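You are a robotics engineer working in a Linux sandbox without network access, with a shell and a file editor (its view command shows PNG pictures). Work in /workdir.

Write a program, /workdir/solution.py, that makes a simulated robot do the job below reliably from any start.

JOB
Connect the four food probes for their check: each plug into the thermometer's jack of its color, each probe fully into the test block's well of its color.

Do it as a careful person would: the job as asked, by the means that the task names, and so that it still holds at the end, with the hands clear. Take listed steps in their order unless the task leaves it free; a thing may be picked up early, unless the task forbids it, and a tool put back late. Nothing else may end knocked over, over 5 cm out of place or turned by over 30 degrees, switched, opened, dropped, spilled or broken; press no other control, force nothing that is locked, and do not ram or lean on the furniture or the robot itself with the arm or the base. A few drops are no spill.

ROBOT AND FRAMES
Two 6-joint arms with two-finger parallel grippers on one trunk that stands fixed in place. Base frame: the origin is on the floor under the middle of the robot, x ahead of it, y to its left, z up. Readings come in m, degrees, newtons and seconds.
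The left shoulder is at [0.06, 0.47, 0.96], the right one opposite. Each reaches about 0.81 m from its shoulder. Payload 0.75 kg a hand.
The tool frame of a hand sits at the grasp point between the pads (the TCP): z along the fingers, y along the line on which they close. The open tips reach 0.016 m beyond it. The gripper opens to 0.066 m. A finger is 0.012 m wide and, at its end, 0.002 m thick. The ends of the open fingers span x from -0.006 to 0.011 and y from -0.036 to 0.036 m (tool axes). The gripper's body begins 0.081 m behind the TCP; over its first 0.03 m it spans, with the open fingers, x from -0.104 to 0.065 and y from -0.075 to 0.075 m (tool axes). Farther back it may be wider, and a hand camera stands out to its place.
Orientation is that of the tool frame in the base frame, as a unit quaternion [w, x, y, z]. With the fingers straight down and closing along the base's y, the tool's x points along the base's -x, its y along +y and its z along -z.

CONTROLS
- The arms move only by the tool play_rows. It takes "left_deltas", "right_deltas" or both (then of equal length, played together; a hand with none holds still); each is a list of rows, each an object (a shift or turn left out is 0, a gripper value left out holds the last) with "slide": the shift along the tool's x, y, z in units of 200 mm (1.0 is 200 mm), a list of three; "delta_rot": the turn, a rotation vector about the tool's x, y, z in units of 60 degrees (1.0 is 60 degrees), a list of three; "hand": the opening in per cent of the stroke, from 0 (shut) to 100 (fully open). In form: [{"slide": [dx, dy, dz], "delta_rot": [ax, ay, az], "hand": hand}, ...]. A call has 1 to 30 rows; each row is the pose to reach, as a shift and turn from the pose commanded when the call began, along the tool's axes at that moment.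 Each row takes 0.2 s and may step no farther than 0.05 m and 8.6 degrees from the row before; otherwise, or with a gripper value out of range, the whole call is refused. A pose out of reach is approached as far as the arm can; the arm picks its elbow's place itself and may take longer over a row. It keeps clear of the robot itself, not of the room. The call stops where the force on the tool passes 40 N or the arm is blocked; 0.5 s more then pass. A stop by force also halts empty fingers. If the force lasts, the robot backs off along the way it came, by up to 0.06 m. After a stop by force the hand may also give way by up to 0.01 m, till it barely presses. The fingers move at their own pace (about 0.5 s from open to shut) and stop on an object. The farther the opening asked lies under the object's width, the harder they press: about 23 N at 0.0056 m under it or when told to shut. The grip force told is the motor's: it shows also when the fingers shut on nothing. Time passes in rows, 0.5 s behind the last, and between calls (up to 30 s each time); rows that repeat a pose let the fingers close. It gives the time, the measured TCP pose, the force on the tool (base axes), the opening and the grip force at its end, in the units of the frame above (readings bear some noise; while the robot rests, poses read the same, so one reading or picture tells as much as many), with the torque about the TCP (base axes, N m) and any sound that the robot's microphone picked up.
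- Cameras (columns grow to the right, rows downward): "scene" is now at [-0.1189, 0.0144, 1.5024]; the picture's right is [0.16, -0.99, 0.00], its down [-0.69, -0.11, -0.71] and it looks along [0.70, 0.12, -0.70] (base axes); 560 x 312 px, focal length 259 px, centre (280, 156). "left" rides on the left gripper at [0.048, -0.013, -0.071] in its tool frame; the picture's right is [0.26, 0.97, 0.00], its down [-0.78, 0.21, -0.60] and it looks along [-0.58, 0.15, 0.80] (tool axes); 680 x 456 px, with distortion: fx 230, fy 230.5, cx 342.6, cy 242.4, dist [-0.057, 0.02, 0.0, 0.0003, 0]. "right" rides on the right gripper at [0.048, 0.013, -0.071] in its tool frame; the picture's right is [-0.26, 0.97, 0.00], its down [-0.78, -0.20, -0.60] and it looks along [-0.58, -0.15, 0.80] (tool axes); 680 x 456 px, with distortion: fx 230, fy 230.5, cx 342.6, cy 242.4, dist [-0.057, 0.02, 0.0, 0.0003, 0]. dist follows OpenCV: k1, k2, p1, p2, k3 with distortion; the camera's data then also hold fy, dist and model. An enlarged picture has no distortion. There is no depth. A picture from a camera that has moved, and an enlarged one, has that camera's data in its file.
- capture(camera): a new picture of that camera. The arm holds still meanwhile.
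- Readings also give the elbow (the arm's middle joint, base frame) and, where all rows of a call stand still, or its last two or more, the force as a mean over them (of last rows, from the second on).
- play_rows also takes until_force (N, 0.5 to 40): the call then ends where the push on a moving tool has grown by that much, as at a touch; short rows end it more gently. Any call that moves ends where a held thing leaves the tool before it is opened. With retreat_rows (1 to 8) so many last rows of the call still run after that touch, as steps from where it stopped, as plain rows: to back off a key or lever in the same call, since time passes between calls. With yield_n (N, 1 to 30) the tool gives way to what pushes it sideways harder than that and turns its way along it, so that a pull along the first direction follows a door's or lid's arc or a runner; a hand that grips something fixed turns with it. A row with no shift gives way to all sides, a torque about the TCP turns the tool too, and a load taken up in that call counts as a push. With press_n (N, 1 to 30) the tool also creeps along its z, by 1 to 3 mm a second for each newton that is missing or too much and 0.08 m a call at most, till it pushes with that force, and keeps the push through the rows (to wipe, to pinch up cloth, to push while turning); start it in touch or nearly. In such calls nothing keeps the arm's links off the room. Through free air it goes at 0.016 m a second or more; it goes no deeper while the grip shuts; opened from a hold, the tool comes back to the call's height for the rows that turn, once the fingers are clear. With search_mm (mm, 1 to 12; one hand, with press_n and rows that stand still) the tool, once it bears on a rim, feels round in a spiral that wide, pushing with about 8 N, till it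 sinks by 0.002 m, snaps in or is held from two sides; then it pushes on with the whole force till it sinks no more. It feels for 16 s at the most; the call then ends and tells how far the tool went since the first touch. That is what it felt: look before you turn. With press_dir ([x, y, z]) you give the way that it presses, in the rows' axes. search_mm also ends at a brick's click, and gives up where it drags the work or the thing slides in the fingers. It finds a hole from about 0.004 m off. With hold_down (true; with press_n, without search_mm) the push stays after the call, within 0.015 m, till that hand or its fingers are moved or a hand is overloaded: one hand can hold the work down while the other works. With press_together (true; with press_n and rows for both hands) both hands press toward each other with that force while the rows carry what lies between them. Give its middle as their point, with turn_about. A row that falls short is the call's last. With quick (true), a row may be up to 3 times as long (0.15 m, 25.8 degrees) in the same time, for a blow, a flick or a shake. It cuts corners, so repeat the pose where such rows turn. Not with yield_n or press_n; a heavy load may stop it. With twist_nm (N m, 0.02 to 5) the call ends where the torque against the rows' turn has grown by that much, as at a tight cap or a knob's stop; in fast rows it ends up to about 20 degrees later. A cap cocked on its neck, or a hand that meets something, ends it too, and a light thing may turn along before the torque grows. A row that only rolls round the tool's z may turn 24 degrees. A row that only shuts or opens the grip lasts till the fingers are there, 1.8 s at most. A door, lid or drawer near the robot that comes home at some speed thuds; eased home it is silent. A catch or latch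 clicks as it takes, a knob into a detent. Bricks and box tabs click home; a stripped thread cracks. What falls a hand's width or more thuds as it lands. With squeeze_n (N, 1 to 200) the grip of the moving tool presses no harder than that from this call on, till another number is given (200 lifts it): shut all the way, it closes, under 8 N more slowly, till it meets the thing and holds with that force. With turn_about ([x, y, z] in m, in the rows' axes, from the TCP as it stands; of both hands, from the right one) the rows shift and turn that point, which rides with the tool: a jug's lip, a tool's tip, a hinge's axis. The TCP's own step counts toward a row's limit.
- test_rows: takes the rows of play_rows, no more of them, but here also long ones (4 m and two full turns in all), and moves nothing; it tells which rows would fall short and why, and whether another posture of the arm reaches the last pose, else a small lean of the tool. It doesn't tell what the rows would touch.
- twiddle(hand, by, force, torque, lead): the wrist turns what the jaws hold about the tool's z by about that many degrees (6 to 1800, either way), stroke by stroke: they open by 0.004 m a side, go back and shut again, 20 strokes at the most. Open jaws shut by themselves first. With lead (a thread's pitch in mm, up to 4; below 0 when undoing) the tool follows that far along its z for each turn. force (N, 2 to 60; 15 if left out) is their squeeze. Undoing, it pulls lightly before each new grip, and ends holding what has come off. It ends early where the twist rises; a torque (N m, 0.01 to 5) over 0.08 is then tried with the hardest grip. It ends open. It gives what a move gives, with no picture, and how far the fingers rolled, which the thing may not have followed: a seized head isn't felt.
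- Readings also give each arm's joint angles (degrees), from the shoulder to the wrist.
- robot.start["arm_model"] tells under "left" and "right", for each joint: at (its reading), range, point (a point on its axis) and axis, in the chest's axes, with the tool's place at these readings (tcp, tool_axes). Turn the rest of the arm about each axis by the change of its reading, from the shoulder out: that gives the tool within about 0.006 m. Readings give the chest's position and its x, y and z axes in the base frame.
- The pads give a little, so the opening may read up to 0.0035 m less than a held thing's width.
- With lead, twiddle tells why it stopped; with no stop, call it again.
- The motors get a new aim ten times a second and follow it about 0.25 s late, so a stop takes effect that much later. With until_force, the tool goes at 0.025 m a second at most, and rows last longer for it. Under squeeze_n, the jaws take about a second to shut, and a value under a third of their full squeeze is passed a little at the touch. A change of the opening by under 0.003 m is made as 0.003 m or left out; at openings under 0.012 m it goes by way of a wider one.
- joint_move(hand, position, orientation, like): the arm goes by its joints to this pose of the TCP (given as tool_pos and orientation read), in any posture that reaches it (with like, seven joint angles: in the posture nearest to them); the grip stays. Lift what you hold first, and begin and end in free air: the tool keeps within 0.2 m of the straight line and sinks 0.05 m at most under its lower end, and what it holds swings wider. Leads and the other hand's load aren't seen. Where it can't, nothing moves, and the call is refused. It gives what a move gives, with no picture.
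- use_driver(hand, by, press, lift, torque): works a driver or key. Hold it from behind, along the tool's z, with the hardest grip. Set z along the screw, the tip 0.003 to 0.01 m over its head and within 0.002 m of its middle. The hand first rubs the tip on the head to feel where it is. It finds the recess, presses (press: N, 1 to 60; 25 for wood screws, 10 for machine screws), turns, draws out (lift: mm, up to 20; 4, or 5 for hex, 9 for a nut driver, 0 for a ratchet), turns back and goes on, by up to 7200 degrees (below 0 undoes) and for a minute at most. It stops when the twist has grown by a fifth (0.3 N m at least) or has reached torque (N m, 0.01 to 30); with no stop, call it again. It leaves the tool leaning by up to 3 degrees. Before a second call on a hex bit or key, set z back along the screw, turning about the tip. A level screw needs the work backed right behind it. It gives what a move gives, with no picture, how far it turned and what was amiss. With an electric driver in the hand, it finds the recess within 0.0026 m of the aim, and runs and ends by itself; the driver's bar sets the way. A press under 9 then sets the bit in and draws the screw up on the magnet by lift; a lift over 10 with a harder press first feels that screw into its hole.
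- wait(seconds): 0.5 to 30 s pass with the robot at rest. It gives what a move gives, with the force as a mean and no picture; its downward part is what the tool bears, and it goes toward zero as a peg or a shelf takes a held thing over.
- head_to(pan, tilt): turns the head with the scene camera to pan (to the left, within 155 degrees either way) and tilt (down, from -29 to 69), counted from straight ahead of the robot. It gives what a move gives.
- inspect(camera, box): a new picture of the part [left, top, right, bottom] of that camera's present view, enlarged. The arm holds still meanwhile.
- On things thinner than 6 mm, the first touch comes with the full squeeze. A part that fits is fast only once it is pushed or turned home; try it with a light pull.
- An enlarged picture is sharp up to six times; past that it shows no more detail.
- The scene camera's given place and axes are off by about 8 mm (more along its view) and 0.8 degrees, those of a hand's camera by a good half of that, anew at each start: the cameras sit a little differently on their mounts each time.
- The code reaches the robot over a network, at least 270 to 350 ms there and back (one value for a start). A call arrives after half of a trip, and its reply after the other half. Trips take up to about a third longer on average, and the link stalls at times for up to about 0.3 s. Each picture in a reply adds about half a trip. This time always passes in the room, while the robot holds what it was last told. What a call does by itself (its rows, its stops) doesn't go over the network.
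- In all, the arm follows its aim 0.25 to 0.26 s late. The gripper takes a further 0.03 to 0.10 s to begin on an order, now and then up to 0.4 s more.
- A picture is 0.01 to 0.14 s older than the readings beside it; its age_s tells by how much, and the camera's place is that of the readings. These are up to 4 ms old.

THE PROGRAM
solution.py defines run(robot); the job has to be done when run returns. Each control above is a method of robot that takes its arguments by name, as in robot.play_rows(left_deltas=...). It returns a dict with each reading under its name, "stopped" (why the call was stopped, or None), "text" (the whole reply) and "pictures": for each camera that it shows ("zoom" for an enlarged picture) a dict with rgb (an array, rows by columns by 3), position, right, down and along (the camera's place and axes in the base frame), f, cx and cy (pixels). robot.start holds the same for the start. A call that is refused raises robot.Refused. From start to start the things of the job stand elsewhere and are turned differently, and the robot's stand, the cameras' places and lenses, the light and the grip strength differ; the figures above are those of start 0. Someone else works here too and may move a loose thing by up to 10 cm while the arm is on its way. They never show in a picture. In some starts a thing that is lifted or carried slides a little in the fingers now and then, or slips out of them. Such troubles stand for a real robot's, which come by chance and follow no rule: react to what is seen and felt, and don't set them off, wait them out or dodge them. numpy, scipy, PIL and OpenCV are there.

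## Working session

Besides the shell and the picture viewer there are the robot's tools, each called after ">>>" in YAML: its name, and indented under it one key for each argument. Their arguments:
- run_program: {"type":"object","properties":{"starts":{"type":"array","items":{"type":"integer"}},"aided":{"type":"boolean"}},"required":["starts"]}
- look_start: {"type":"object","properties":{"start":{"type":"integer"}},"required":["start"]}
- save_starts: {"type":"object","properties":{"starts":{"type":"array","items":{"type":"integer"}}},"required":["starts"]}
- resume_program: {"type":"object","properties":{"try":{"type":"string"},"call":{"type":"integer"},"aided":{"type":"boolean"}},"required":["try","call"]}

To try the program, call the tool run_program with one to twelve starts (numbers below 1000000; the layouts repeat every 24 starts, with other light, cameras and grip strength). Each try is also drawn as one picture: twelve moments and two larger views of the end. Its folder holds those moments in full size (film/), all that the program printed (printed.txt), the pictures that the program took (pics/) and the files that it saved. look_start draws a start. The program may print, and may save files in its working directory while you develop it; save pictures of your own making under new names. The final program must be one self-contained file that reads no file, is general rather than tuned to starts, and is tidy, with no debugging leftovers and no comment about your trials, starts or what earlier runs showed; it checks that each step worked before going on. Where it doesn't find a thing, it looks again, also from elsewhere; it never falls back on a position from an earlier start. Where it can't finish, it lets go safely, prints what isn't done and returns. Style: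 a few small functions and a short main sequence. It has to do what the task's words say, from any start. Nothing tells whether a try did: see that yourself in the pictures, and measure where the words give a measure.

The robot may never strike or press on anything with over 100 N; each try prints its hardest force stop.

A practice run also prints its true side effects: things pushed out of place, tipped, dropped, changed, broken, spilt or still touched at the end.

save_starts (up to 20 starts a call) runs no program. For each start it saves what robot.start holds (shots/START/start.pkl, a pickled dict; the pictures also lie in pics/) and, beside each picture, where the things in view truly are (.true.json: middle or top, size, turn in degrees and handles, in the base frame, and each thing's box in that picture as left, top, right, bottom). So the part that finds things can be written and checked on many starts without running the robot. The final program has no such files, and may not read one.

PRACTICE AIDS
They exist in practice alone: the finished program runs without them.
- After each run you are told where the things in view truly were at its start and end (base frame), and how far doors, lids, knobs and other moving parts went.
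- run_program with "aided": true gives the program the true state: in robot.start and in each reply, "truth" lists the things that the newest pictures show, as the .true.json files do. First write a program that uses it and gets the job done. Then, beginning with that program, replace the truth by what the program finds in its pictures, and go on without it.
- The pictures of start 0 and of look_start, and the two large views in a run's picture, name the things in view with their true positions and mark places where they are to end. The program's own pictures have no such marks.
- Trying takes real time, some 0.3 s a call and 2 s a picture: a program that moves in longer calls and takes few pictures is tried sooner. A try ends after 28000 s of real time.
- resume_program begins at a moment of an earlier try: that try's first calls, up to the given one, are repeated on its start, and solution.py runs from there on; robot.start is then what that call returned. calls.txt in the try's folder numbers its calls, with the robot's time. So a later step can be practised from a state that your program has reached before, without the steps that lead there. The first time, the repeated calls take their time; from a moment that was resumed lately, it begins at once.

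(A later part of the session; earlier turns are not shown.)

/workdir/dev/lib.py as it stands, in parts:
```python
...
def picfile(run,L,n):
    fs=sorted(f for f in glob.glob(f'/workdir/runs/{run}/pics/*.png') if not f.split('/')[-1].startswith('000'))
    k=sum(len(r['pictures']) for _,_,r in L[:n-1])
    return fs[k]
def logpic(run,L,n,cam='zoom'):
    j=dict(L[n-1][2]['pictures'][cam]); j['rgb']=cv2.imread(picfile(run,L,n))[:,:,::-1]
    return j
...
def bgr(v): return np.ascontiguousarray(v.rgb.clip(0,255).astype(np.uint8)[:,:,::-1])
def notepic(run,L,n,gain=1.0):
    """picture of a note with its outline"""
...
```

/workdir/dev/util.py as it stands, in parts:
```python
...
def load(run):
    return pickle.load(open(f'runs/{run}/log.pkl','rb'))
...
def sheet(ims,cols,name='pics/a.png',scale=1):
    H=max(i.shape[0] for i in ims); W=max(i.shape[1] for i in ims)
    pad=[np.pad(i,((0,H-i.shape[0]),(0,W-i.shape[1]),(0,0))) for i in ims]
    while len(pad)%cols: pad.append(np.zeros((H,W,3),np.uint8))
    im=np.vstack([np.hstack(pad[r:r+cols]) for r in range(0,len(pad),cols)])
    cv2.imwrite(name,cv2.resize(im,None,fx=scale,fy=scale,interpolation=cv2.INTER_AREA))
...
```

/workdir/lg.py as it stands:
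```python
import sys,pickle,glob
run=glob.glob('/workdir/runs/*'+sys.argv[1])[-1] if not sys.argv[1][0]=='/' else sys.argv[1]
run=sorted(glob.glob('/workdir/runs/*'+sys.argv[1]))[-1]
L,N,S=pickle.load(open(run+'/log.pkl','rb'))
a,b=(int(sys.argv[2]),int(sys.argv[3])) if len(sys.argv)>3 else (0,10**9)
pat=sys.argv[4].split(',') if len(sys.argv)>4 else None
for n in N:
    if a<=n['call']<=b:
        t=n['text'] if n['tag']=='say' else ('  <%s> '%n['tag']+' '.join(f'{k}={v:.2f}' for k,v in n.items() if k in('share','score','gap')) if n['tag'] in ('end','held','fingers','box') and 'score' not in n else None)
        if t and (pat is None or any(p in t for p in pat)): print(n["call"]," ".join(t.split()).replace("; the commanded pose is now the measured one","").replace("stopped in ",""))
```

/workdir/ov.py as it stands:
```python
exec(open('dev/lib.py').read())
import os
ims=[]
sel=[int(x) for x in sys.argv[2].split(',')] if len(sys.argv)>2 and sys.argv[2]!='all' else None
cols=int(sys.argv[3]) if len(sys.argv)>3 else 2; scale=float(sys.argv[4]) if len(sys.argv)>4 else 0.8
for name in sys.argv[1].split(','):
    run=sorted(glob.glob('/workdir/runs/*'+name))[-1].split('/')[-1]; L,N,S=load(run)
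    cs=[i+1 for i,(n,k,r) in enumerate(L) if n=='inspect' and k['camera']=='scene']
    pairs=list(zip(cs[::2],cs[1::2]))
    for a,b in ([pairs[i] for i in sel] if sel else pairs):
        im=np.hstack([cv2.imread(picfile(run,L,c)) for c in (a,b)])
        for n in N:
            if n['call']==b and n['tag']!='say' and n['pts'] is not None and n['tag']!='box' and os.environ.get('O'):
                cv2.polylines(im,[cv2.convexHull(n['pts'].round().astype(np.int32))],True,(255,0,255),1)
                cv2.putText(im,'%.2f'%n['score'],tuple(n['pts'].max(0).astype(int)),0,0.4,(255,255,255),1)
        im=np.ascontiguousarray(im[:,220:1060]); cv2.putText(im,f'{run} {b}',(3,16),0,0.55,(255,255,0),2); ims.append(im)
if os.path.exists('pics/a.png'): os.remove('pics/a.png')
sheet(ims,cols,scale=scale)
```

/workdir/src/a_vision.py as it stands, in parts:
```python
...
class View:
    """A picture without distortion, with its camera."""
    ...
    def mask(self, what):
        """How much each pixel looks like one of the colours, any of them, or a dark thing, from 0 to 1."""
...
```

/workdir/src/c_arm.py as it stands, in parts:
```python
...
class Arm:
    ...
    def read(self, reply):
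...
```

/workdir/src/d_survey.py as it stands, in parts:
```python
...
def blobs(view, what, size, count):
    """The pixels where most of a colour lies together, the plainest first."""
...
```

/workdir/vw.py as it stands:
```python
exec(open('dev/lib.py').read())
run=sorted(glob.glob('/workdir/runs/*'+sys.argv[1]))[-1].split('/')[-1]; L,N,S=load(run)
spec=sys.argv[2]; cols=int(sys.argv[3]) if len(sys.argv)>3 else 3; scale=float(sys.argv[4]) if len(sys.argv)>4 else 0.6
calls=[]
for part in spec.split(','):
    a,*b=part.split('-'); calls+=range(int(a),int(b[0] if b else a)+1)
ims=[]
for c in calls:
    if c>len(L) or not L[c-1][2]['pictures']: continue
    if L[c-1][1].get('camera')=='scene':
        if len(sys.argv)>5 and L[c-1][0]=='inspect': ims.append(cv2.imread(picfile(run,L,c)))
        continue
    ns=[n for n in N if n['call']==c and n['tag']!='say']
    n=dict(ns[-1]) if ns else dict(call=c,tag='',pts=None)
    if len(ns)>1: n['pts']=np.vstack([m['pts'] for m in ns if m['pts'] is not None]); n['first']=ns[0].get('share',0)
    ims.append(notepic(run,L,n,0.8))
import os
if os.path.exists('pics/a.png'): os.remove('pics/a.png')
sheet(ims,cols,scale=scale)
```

```bash
cd /workdir && python3 lg.py 017_start52 340 400 push,STOP,thrust,TROU,ease,end,gap | cut -c1-125 | grep -v '<end>' | head -60; python3 lg.py 017_start51 205 243 | cut -c1-130 | tail -16;  python3 ov.py 017_start52,017_start51,017_start61 -4,-3,-2,-1 4 0.55
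```

```text
340 push [2. 0.5 0.2] [-1.4 -0.5 0.2] 0.203
341 push [ 4.1 1.2 -0.4] [-1.6 0.8 0.8] 0.203
342 push [ 6.9 1.6 -0.2] [-0.4 0.8 -0.5] 0.203
343 push [ 7.7 2. -0.3] [-1.6 0.8 1.2] 0.203
345 push [10.2 2.4 -0.6] [-2.4 0.1 0.7] 0.203
346 push [13.4 3.1 -1.1] [-4.1 0.5 -0.5] 0.203
347 push [16.6 4.1 -1.1] [-5.9 -0.4 -1.2] 0.204
348 push [19.2 3.9 -0.9] [-9.4 -0.5 1. ] 0.204
348 thrust 14
349 push [22.3 4.7 -1.1] [-11.5 1.1 -0.9] 0.204
349 thrust 14
350 push [24.2 5.6 -1.4] [-12.6 1.7 0.2] 0.204
350 thrust 19
351 push [26. 6.1 -1.8] [-16.2 1. 4.6] 0.204
351 thrust 24
352 push [26.4 6.3 -2. ] [-20.2 1. 4.7] 0.204
352 thrust 29
353 push [27.5 7.3 -1.9] [-17.7 1.7 4.2] 0.204
353 thrust 34
354 STOP row 4 (right hand): the force on the tool passed its limit at 40 N (the readings are from after the stop) 0.0132 [-5
354 push [27.7 8.9 -2.2] [-1.5 -2.9 6.8] 0.202
354 thrust 39
355 STOP row 4 (right hand): the force on the tool passed its limit at 40 N (the readings are from after the stop) 0.0135 [-3
355 push [28.1 10. -1.2] [ 0.4 -3.6 3.3] 0.201
355 thrust 44
356 STOP row 4 (right hand): the force on the tool passed its limit at 40 N (the readings are from after the stop) 0.0135 [-3
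356 push [28.2 10.5 -1.4] [ 0.6 -3. 2.1] 0.201
356 thrust 49
357 STOP row 4 (right hand): the force on the tool passed its limit at 41 N (the readings are from after the stop) 0.0135 [-4
357 push [28.7 11.8 -1.3] [ 0. -2.4 1.8] 0.202
357 thrust 54
358 STOP row 4 (right hand): the force on the tool passed its limit at 44 N (the readings are from after the stop) 0.0138 [0.
358 push [29.7 12.9 -1.1] [ 4.6 -1.9 2. ] 0.202
359 ease [29.1 12.8 -1. ] [-1.6 0.8 0. ]
361 TROUBLE blue probe it did not snap home
369 end [25.7 24.1 -3. ] [ 7.7 0.9 -9.8]
371 end [-2.7 2.1 1.1] [ 2.8 1.1 -1.3]
376 gap 0.013
377 push [ 0.6 -0.6 -0.4] [-10.42 -1.68 5.4 ] 0.215
377 thrust 14
378 push [4.8 1.3 0.7] [-9.22 -3.18 0. ] 0.217
378 thrust 14
379 push [9.8 3.3 0.5] [-8.32 -3.08 -0.1 ] 0.217
379 thrust 14
380 push [12.4 5.8 -0.1] [-10.92 -3.28 0.7 ] 0.217
380 thrust 14
381 push [12.9 6.3 -0.6] [-15.82 -3.38 3.8 ] 0.217
381 thrust 19
382 push [15.1 8.8 -0.3] [-13.32 -2.88 5.2 ] 0.217
382 thrust 24
383 push [19. 12.2 0.3] [-8.32 0.82 0.7 ] 0.217
383 thrust 24
384 push [24.1 14.4 0. ] [-10.32 -0.38 0.3 ] 0.217
385 ease [24. 14.5 0.1] [-0.62 0.62 2.7 ]
387 TROUBLE blue probe it did not snap home
396 TROUBLE yellow probe the box is not where it was
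210 rest probe 0.0002
210 plan green probe right 12 0 [0. 0. 0.] [0. 0. 0.] at [-72.3 -35.3 -23. ] [ -0. -0. -105.3]
213 <end> share=0.82
213 end [ 3. -7.1 -2. ] [-5.2 -1.8 2. ]
215 <end> share=0.93
215 end [0.1 3.2 2. ] [-2.3 2.1 -0.8]
216 settle [ -3.2 2.6 -13. ] [-1.1 1. -0.2] [ 1.8 -0.5 19.4]
217 gap 0.0141
219 <held> share=0.66 gap=14.10
219 hold [-5.4 4. 12.6] [ 0.1 14.3 1.1]
222 <held> share=0.22 gap=14.00
222 hold [ 6.5 -3.6 -2.5] [ 0.1 2.2 -0.1]
224 settle [-15.2 5.7 -18. ] [-2. -2.4 -0.9] [ 0. 0.5 13.1]
226 TROUBLE green probe it does not sit well in the fingers
```

View /workdir/pics/a.png

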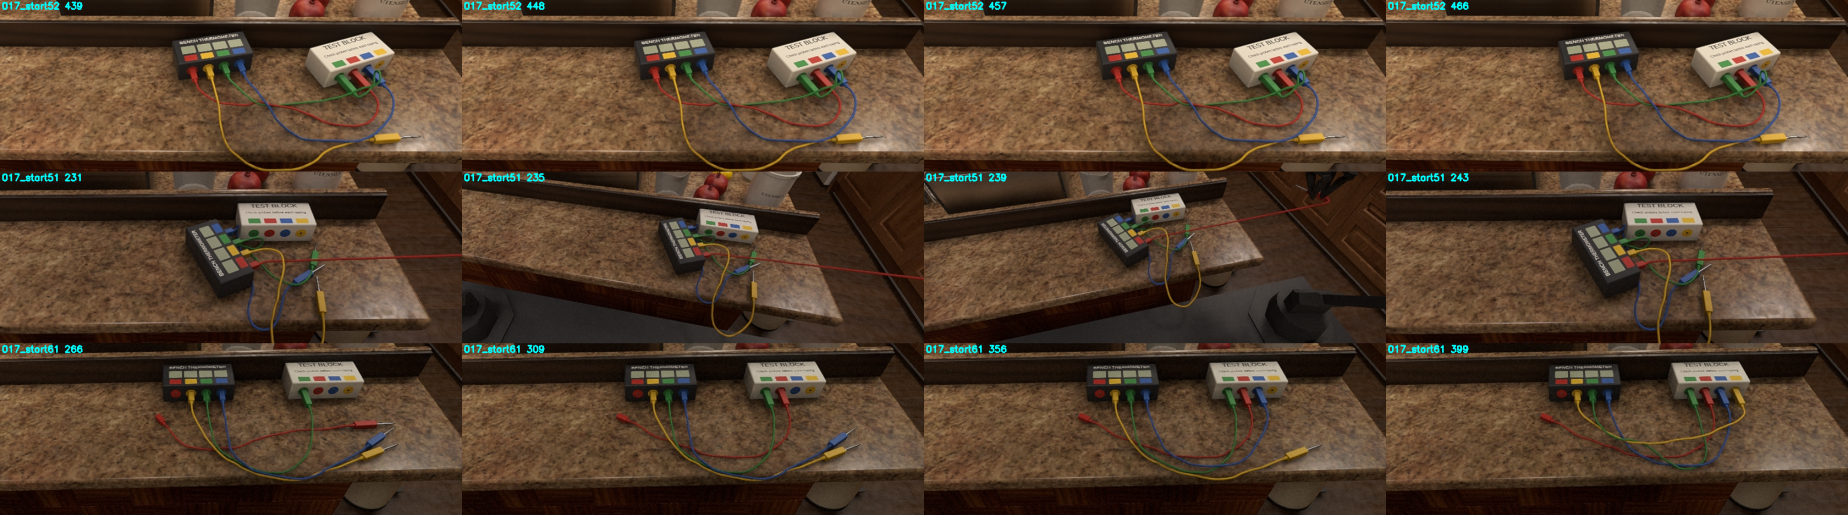

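```bash
cd /workdir && python3 lg.py 017_start52 0 999 rest,plan | cut -c1-120 | head -22;  python3 lg.py 017_start52 319 340 box,pin,hold | cut -c1-130; python3 ov.py 017_start52 0,5,6,7,8,9 3 0.6; cp pics/a.png pics/b.png
```

```text
6 rest plug -inf
41 rest plug 0.0038
41 plan blue plug left 36 47 [0. 0. 0.] [-20. 0. 0.] at [-102.9 270.3 -23.5] [ 0. 0. 84.7]
89 rest plug 0.0038
89 plan green plug right 24 12 [0. 0. 0.] [0. 0. 0.] at [-80. 141.2 -23.5] [ 0. 0. 90.7]
137 rest plug 0.0039
137 plan yellow plug right 15 3 [0. 0. 0.] [0. 0. 0.] at [-166.6 157.1 -23.5] [ 0. 0. 87.6]
175 rest plug 0.0039
175 plan red plug left 12 0 [0. 0. 0.] [0. 0. 0.] at [-35.9 250.8 -23.5] [ 0. 0. 87.6]
213 rest probe -inf
231 rest probe 0.0024
231 plan green probe right 12 0 [0. 0. 0.] [0. 0. 0.] at [-43.6 -82.3 -23. ] [ -0. -0. -95.2]
275 rest probe 0.0024
275 plan red probe right 12 0 [0. 0. 0.] [0. 0. 0.] at [-85.3 24.9 -23. ] [ 0. 0. -89.1]
319 rest probe 0.0025
319 plan blue probe right 12 0 [0. 0. 0.] [0. 0. 0.] at [-142.8 34.9 -23. ] [ 0. 0. -47.1]
366 rest probe -0.0359
366 plan blue probe right 12 0 [0. 0. 0.] [0. 0. 0.] at [-40.7 -18. 0. ] [0. 0. 0.]
392 rest probe -0.0237
401 rest probe -0.0236
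410 rest probe -0.0237
410 plan blue probe right 12 0 [0. 0. 0.] [0. 0. 0.] at [-28. -18. 0.] [0. 0. 0.]
328 hold [-5.1 -0.4 4.4] [ 0.2 -2.5 -0.5]
331 hold [ 0. 0. -0.1] [ 0.2 -0. -0.3]
332 <box> share=0.93
332 box [-15.5 -16. -1.6] [-0.9 0.4 11. ] offset [25. 19. -0.] skew [0. 0. 0.] [-1.1 0.8 13.1] 0.5
334 pin [-24.3 6. 5. ] [ 0.1 0.4 -0.2] slip [ 0.1 -0. -0.1] [0.2 0.1 0.1] 0.92 0.81
336 pin [-8.7 1.1 2.7] [0.2 0.5 0.3] slip [-0.2 0.2 0.3] [0.1 0.4 0.1] 0.91 0.86
338 pin [-6.7 0.1 3.7] [-0. 0.3 -0.3] slip [-0.1 0. 0.1] [ 0. 0.1 -0. ] 0.92 0.86
```

View /workdir/pics/b.png

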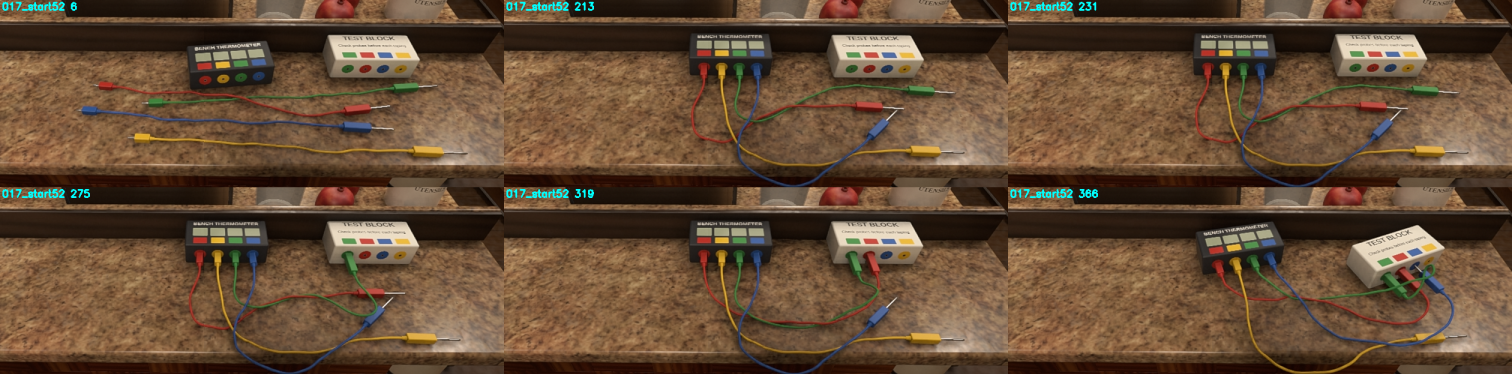

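```bash
cd /workdir && python3 vw.py 017_start52 322,324,328,331 4 0.55; cp pics/a.png pics/b.png; python3 vw.py 017_start51 213,215,219,222 4 0.55; python3 -c "
import cv2,numpy as np
cv2.imwrite('pics/a.png',np.vstack([cv2.imread('pics/b.png'),cv2.imread('pics/a.png')]))"; python3 lg.py 017_start52 320 329 | cut -c1-100
```

```text
322 <end> share=0.86
322 end [16.5 2.5 -6.9] [-2.4 -9.2 -1.1]
324 <end> share=0.65
324 end [-3.9 -2.2 2.9] [-6.4 -4.8 0.5]
325 settle [-2. 0.1 -3.5] [ 0.1 -0.1 0.7] [-3.3 -2.3 16. ]
326 gap 0.013
328 <held> share=0.90 gap=13.00
328 hold [-5.1 -0.4 4.4] [ 0.2 -2.5 -0.5]
```

View /workdir/pics/a.png

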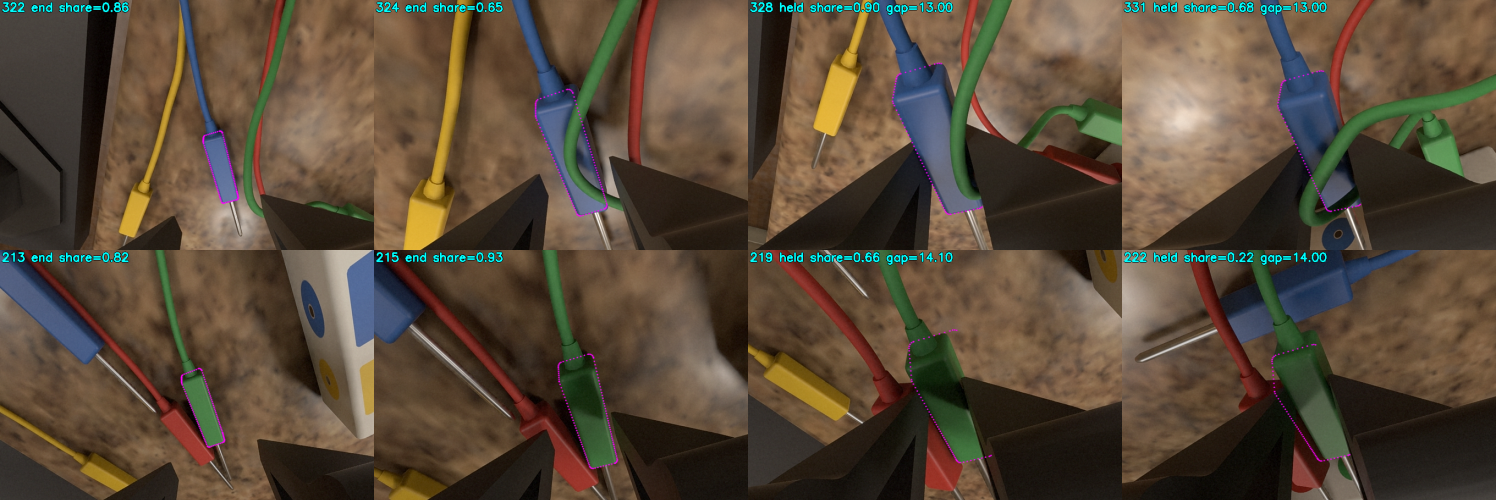

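```bash
cd /workdir && python3 - <<'EOF'
import pickle,glob,re,numpy as np
L,N,S=pickle.load(open('runs/017_start61/log.pkl','rb'))
print([(n['call'],round(float(n['score']),2)) for n in N if n['tag']=='red plug'])
print([(n['call'],round(float(n['share']),2),round(float(n['sc']),2)) for n in N if n['tag']=='box' and 'sc' in n])
for run in sorted(glob.glob('runs/017*')):
    L,N,S=pickle.load(open(run+'/log.pkl','rb'))
    b=[np.array([float(x) for x in re.findall(r'-?\d+\.?\d*',n['text'])]) for n in N if n['tag']=='say' and n['text'].startswith('box')]
    print(run[-2:],'shift',[int(np.linalg.norm(x[:3])) for x in b],'turn',[round(np.linalg.norm(x[3:6])) for x in b],'skew',round(max(np.linalg.norm(x[12:15]) for x in b),1),'minsc',min(x[15] for x in b))
    print('   gaps',[round(n['gap'],1) for n in N if n['tag']=='held'][::2],'share',[round(float(n['share']),1) for n in N if n['tag']=='held'])
EOF
python3 lg.py 017_start61 155 175 | cut -c1-110 | tail -8; python3 vw.py 017_start64 112,115,118 3 0.6; cp pics/a.png pics/b.png; python3 vw.py 017_start61 160-172 3 0.6; python3 -c "
import cv2,numpy as np
cv2.imwrite('pics/a.png',np.vstack([cv2.imread('pics/b.png'),cv2.imread('pics/a.png')]))"
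```

```text
[(6, 0.98), (39, 0.98), (74, 0.98), (118, 0.98), (155, 0.98), (180, 0.62), (184, 0.62), (188, 0.65), (192, 0.68), (202, 0.62), (206, 0.65), (227, 0.98), (266, 0.98), (309, 0.98), (356, 0.98), (399, 0.98)]
[(9, 0.95, 0.75), (11, 0.98, 0.52), (53, 0.83, 0.45), (77, 0.98, 0.67), (90, 0.81, 0.36), (132, 0.96, 0.49), (168, 0.29, 0.35), (208, 0.99, 0.68), (240, 0.93, 0.47), (280, 0.95, 0.53), (322, 0.94, 0.7), (369, 0.96, 0.71)]
51 shift [7, 12, 5, 1, 0, 1, 22, 9] turn [3, 2, 2, 1, 0, 1, 3, 3] skew 4.0 minsc 0.37
   gaps [11.9, 11.9, 12.0, 11.9, 14.1] share [0.7, 0.6, 0.7, 0.7, 0.9, 0.7, 0.8, 0.6, 0.7, 0.2]
52 shift [15, 12, 18, 5, 3, 3, 4, 11, 6, 0, 22] turn [3, 4, 3, 2, 1, 1, 2, 2, 1, 0, 11] skew 13.2 minsc 0.32
   gaps [12.0, 12.0, 12.0, 12.0, 13.0, 13.0, 13.0] share [0.7, 0.8, 0.8, 0.7, 0.8, 0.7, 0.7, 0.7, 0.9, 0.9, 0.9, 0.8, 0.9, 0.7]
53 shift [11, 2, 3, 1, 1, 0, 13, 10, 6, 0, 0, 0] turn [1, 1, 5, 4, 1, 0, 4, 2, 1, 0, 0, 0] skew 3.8 minsc 0.27
   gaps [11.8, 11.8, 11.8, 11.8, 12.9, 12.9, 12.9, 12.9] share [0.8, 0.7, 0.8, 0.8, 0.8, 0.7, 0.8, 0.8, 0.9, 0.9, 0.8, 0.8, 0.8, 0.9, 0.9, 0.9]
61 shift [14, 6, 1, 22, 4, 4, 11, 4, 1, 0, 1] turn [2, 2, 1, 4, 2, 1, 1, 1, 0, 0, 0] skew 4.2 minsc 0.36
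   gaps [11.8, 11.8, 11.8, 11.8, 12.9, 12.9, 12.9, 12.9] share [0.8, 0.7, 0.8, 0.8, 0.8, 0.7, 0.8, 0.7, 0.8, 0.8, 0.9, 0.9, 0.8, 0.9, 0.9, 0.9]
64 shift [8, 9, 1, 4, 2, 2, 2, 7, 6, 0, 0, 2] turn [3, 2, 1, 1, 0, 1, 1, 1, 1, 0, 0, 1] skew 4.3 minsc 0.38
   gaps [12.1, 12.1, 12.1, 12.1, 11.8, 13.0, 13.0, 13.0, 13.0] share [0.8, 0.5, 0.8, 0.5, 0.5, 0.7, 0.8, 0.8, 0.7, 0.9, 0.8, 0.9, 0.8, 0.9, 0.9, 0.9, 0.9]
67 shift [10, 12, 10, 7, 5, 2, 3, 5, 7, 0, 0, 1] turn [3, 2, 3, 4, 6, 5, 2, 1, 1, 0, 0, 0] skew 9.1 minsc 0.38
   gaps [11.8, 11.8, 11.8, 11.8, 12.9, 12.9, 12.9, 12.9] share [0.7, 0.8, 0.8, 0.6, 0.8, 0.7, 0.8, 0.7, 0.8, 0.9, 0.9, 0.9, 0.9, 0.9, 0.8, 0.9]
167 <held> share=0.71 gap=11.80
167 hold [ 0.4 0.2 -0.5] [-0.1 -0.9 0.1]
168 <box> share=0.29
170 settle [-0.4 -0.1 4.4] [-0.8 0.2 -0.4] [ 4.4 -5.7 5.8]
171 settle [-0.3 0.1 4.3] [-0.4 0.2 0. ] [ 4.6 -4.6 1.7]
172 settle [ 1.1 -0.4 3.7] [-0.3 0.4 0.2] [ 4.9 -7.1 0.2]
173 settle [ 2.1 -0.1 0.3] [0.4 0.1 0.1] [ 6.2 -8.2 0.7]
175 TROUBLE red plug the box is not where it was
```

View /workdir/pics/a.png

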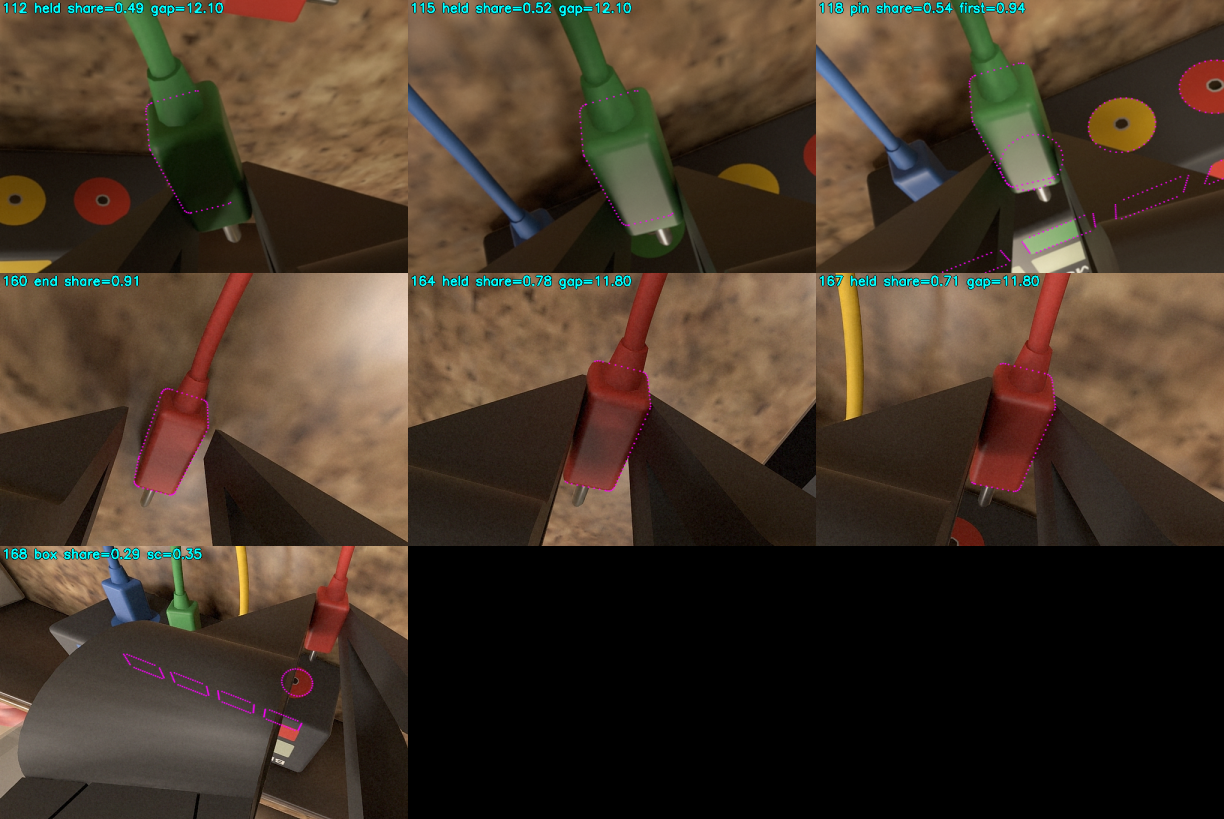

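```bash
cd /workdir && cat > t12.py <<'EOF'
exec(open('dev/lib.py').read())
run='017_start61'; L,N,S=load(run)
n=[n for n in N if n['tag']=='red plug' and n['call']==180][0]
im=np.hstack([cv2.imread(picfile(run,L,c)) for c in (179,180)]); c=n['pts'].mean(0).astype(int)
crop=im[c[1]-70:c[1]+70,c[0]-100:c[0]+100]; crop=cv2.resize(crop,None,fx=2.5,fy=2.5,interpolation=cv2.INTER_CUBIC)
cv2.polylines(crop,[cv2.convexHull(((n['pts']-c+[100.5,70.5])*2.5).astype(np.int32))],True,(255,0,255),1)
m=[n for n in N if n['tag']=='end' and 192<n['call']<200][0]
sheet([crop,cv2.resize(notepic(run,L,m),(522,350))],2)
EOF
python3 t12.py
```

```text
(no output)
```

View /workdir/pics/a.png

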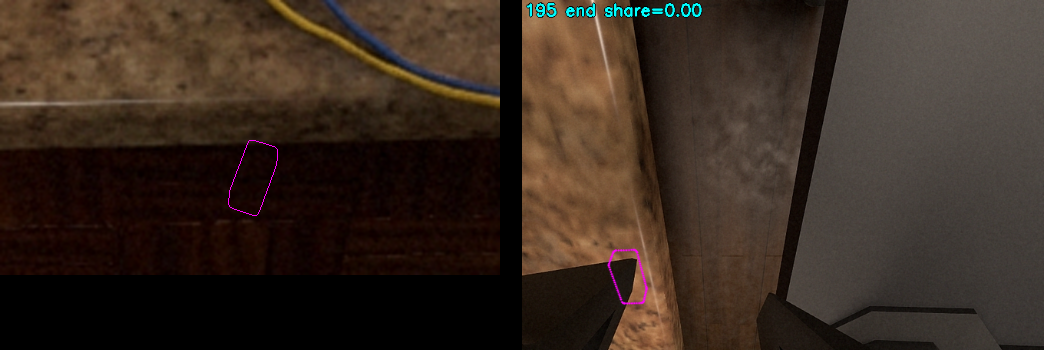

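```bash
cd /workdir && cat > t12.py <<'EOF'
exec(open('dev/lib.py').read())
run='017_start61'; L,N,S=load(run)
t=[logpic(run,L,n) for n in (179,180)]; view=View({**t[0],'rgb':np.hstack([x['rgb'] for x in t])})
im=bgr(view)[60:330,380:900]; m=(view.mask('red')*255).astype(np.uint8)[60:330,380:900]
sheet([im,cv2.cvtColor(m,cv2.COLOR_GRAY2BGR)],2,scale=1.3)
print(view.rgb[300:340,500:700].mean((0,1)),list(blobs(view,'red',(11,9),8)))
EOF
python3 t12.py
```

```text
[23.9169  6.0119  1.9842] [(727, 0), (747, 0), (762, 0), (536, 69), (538, 89), (890, 145), (872, 146), (638, 311)]
```

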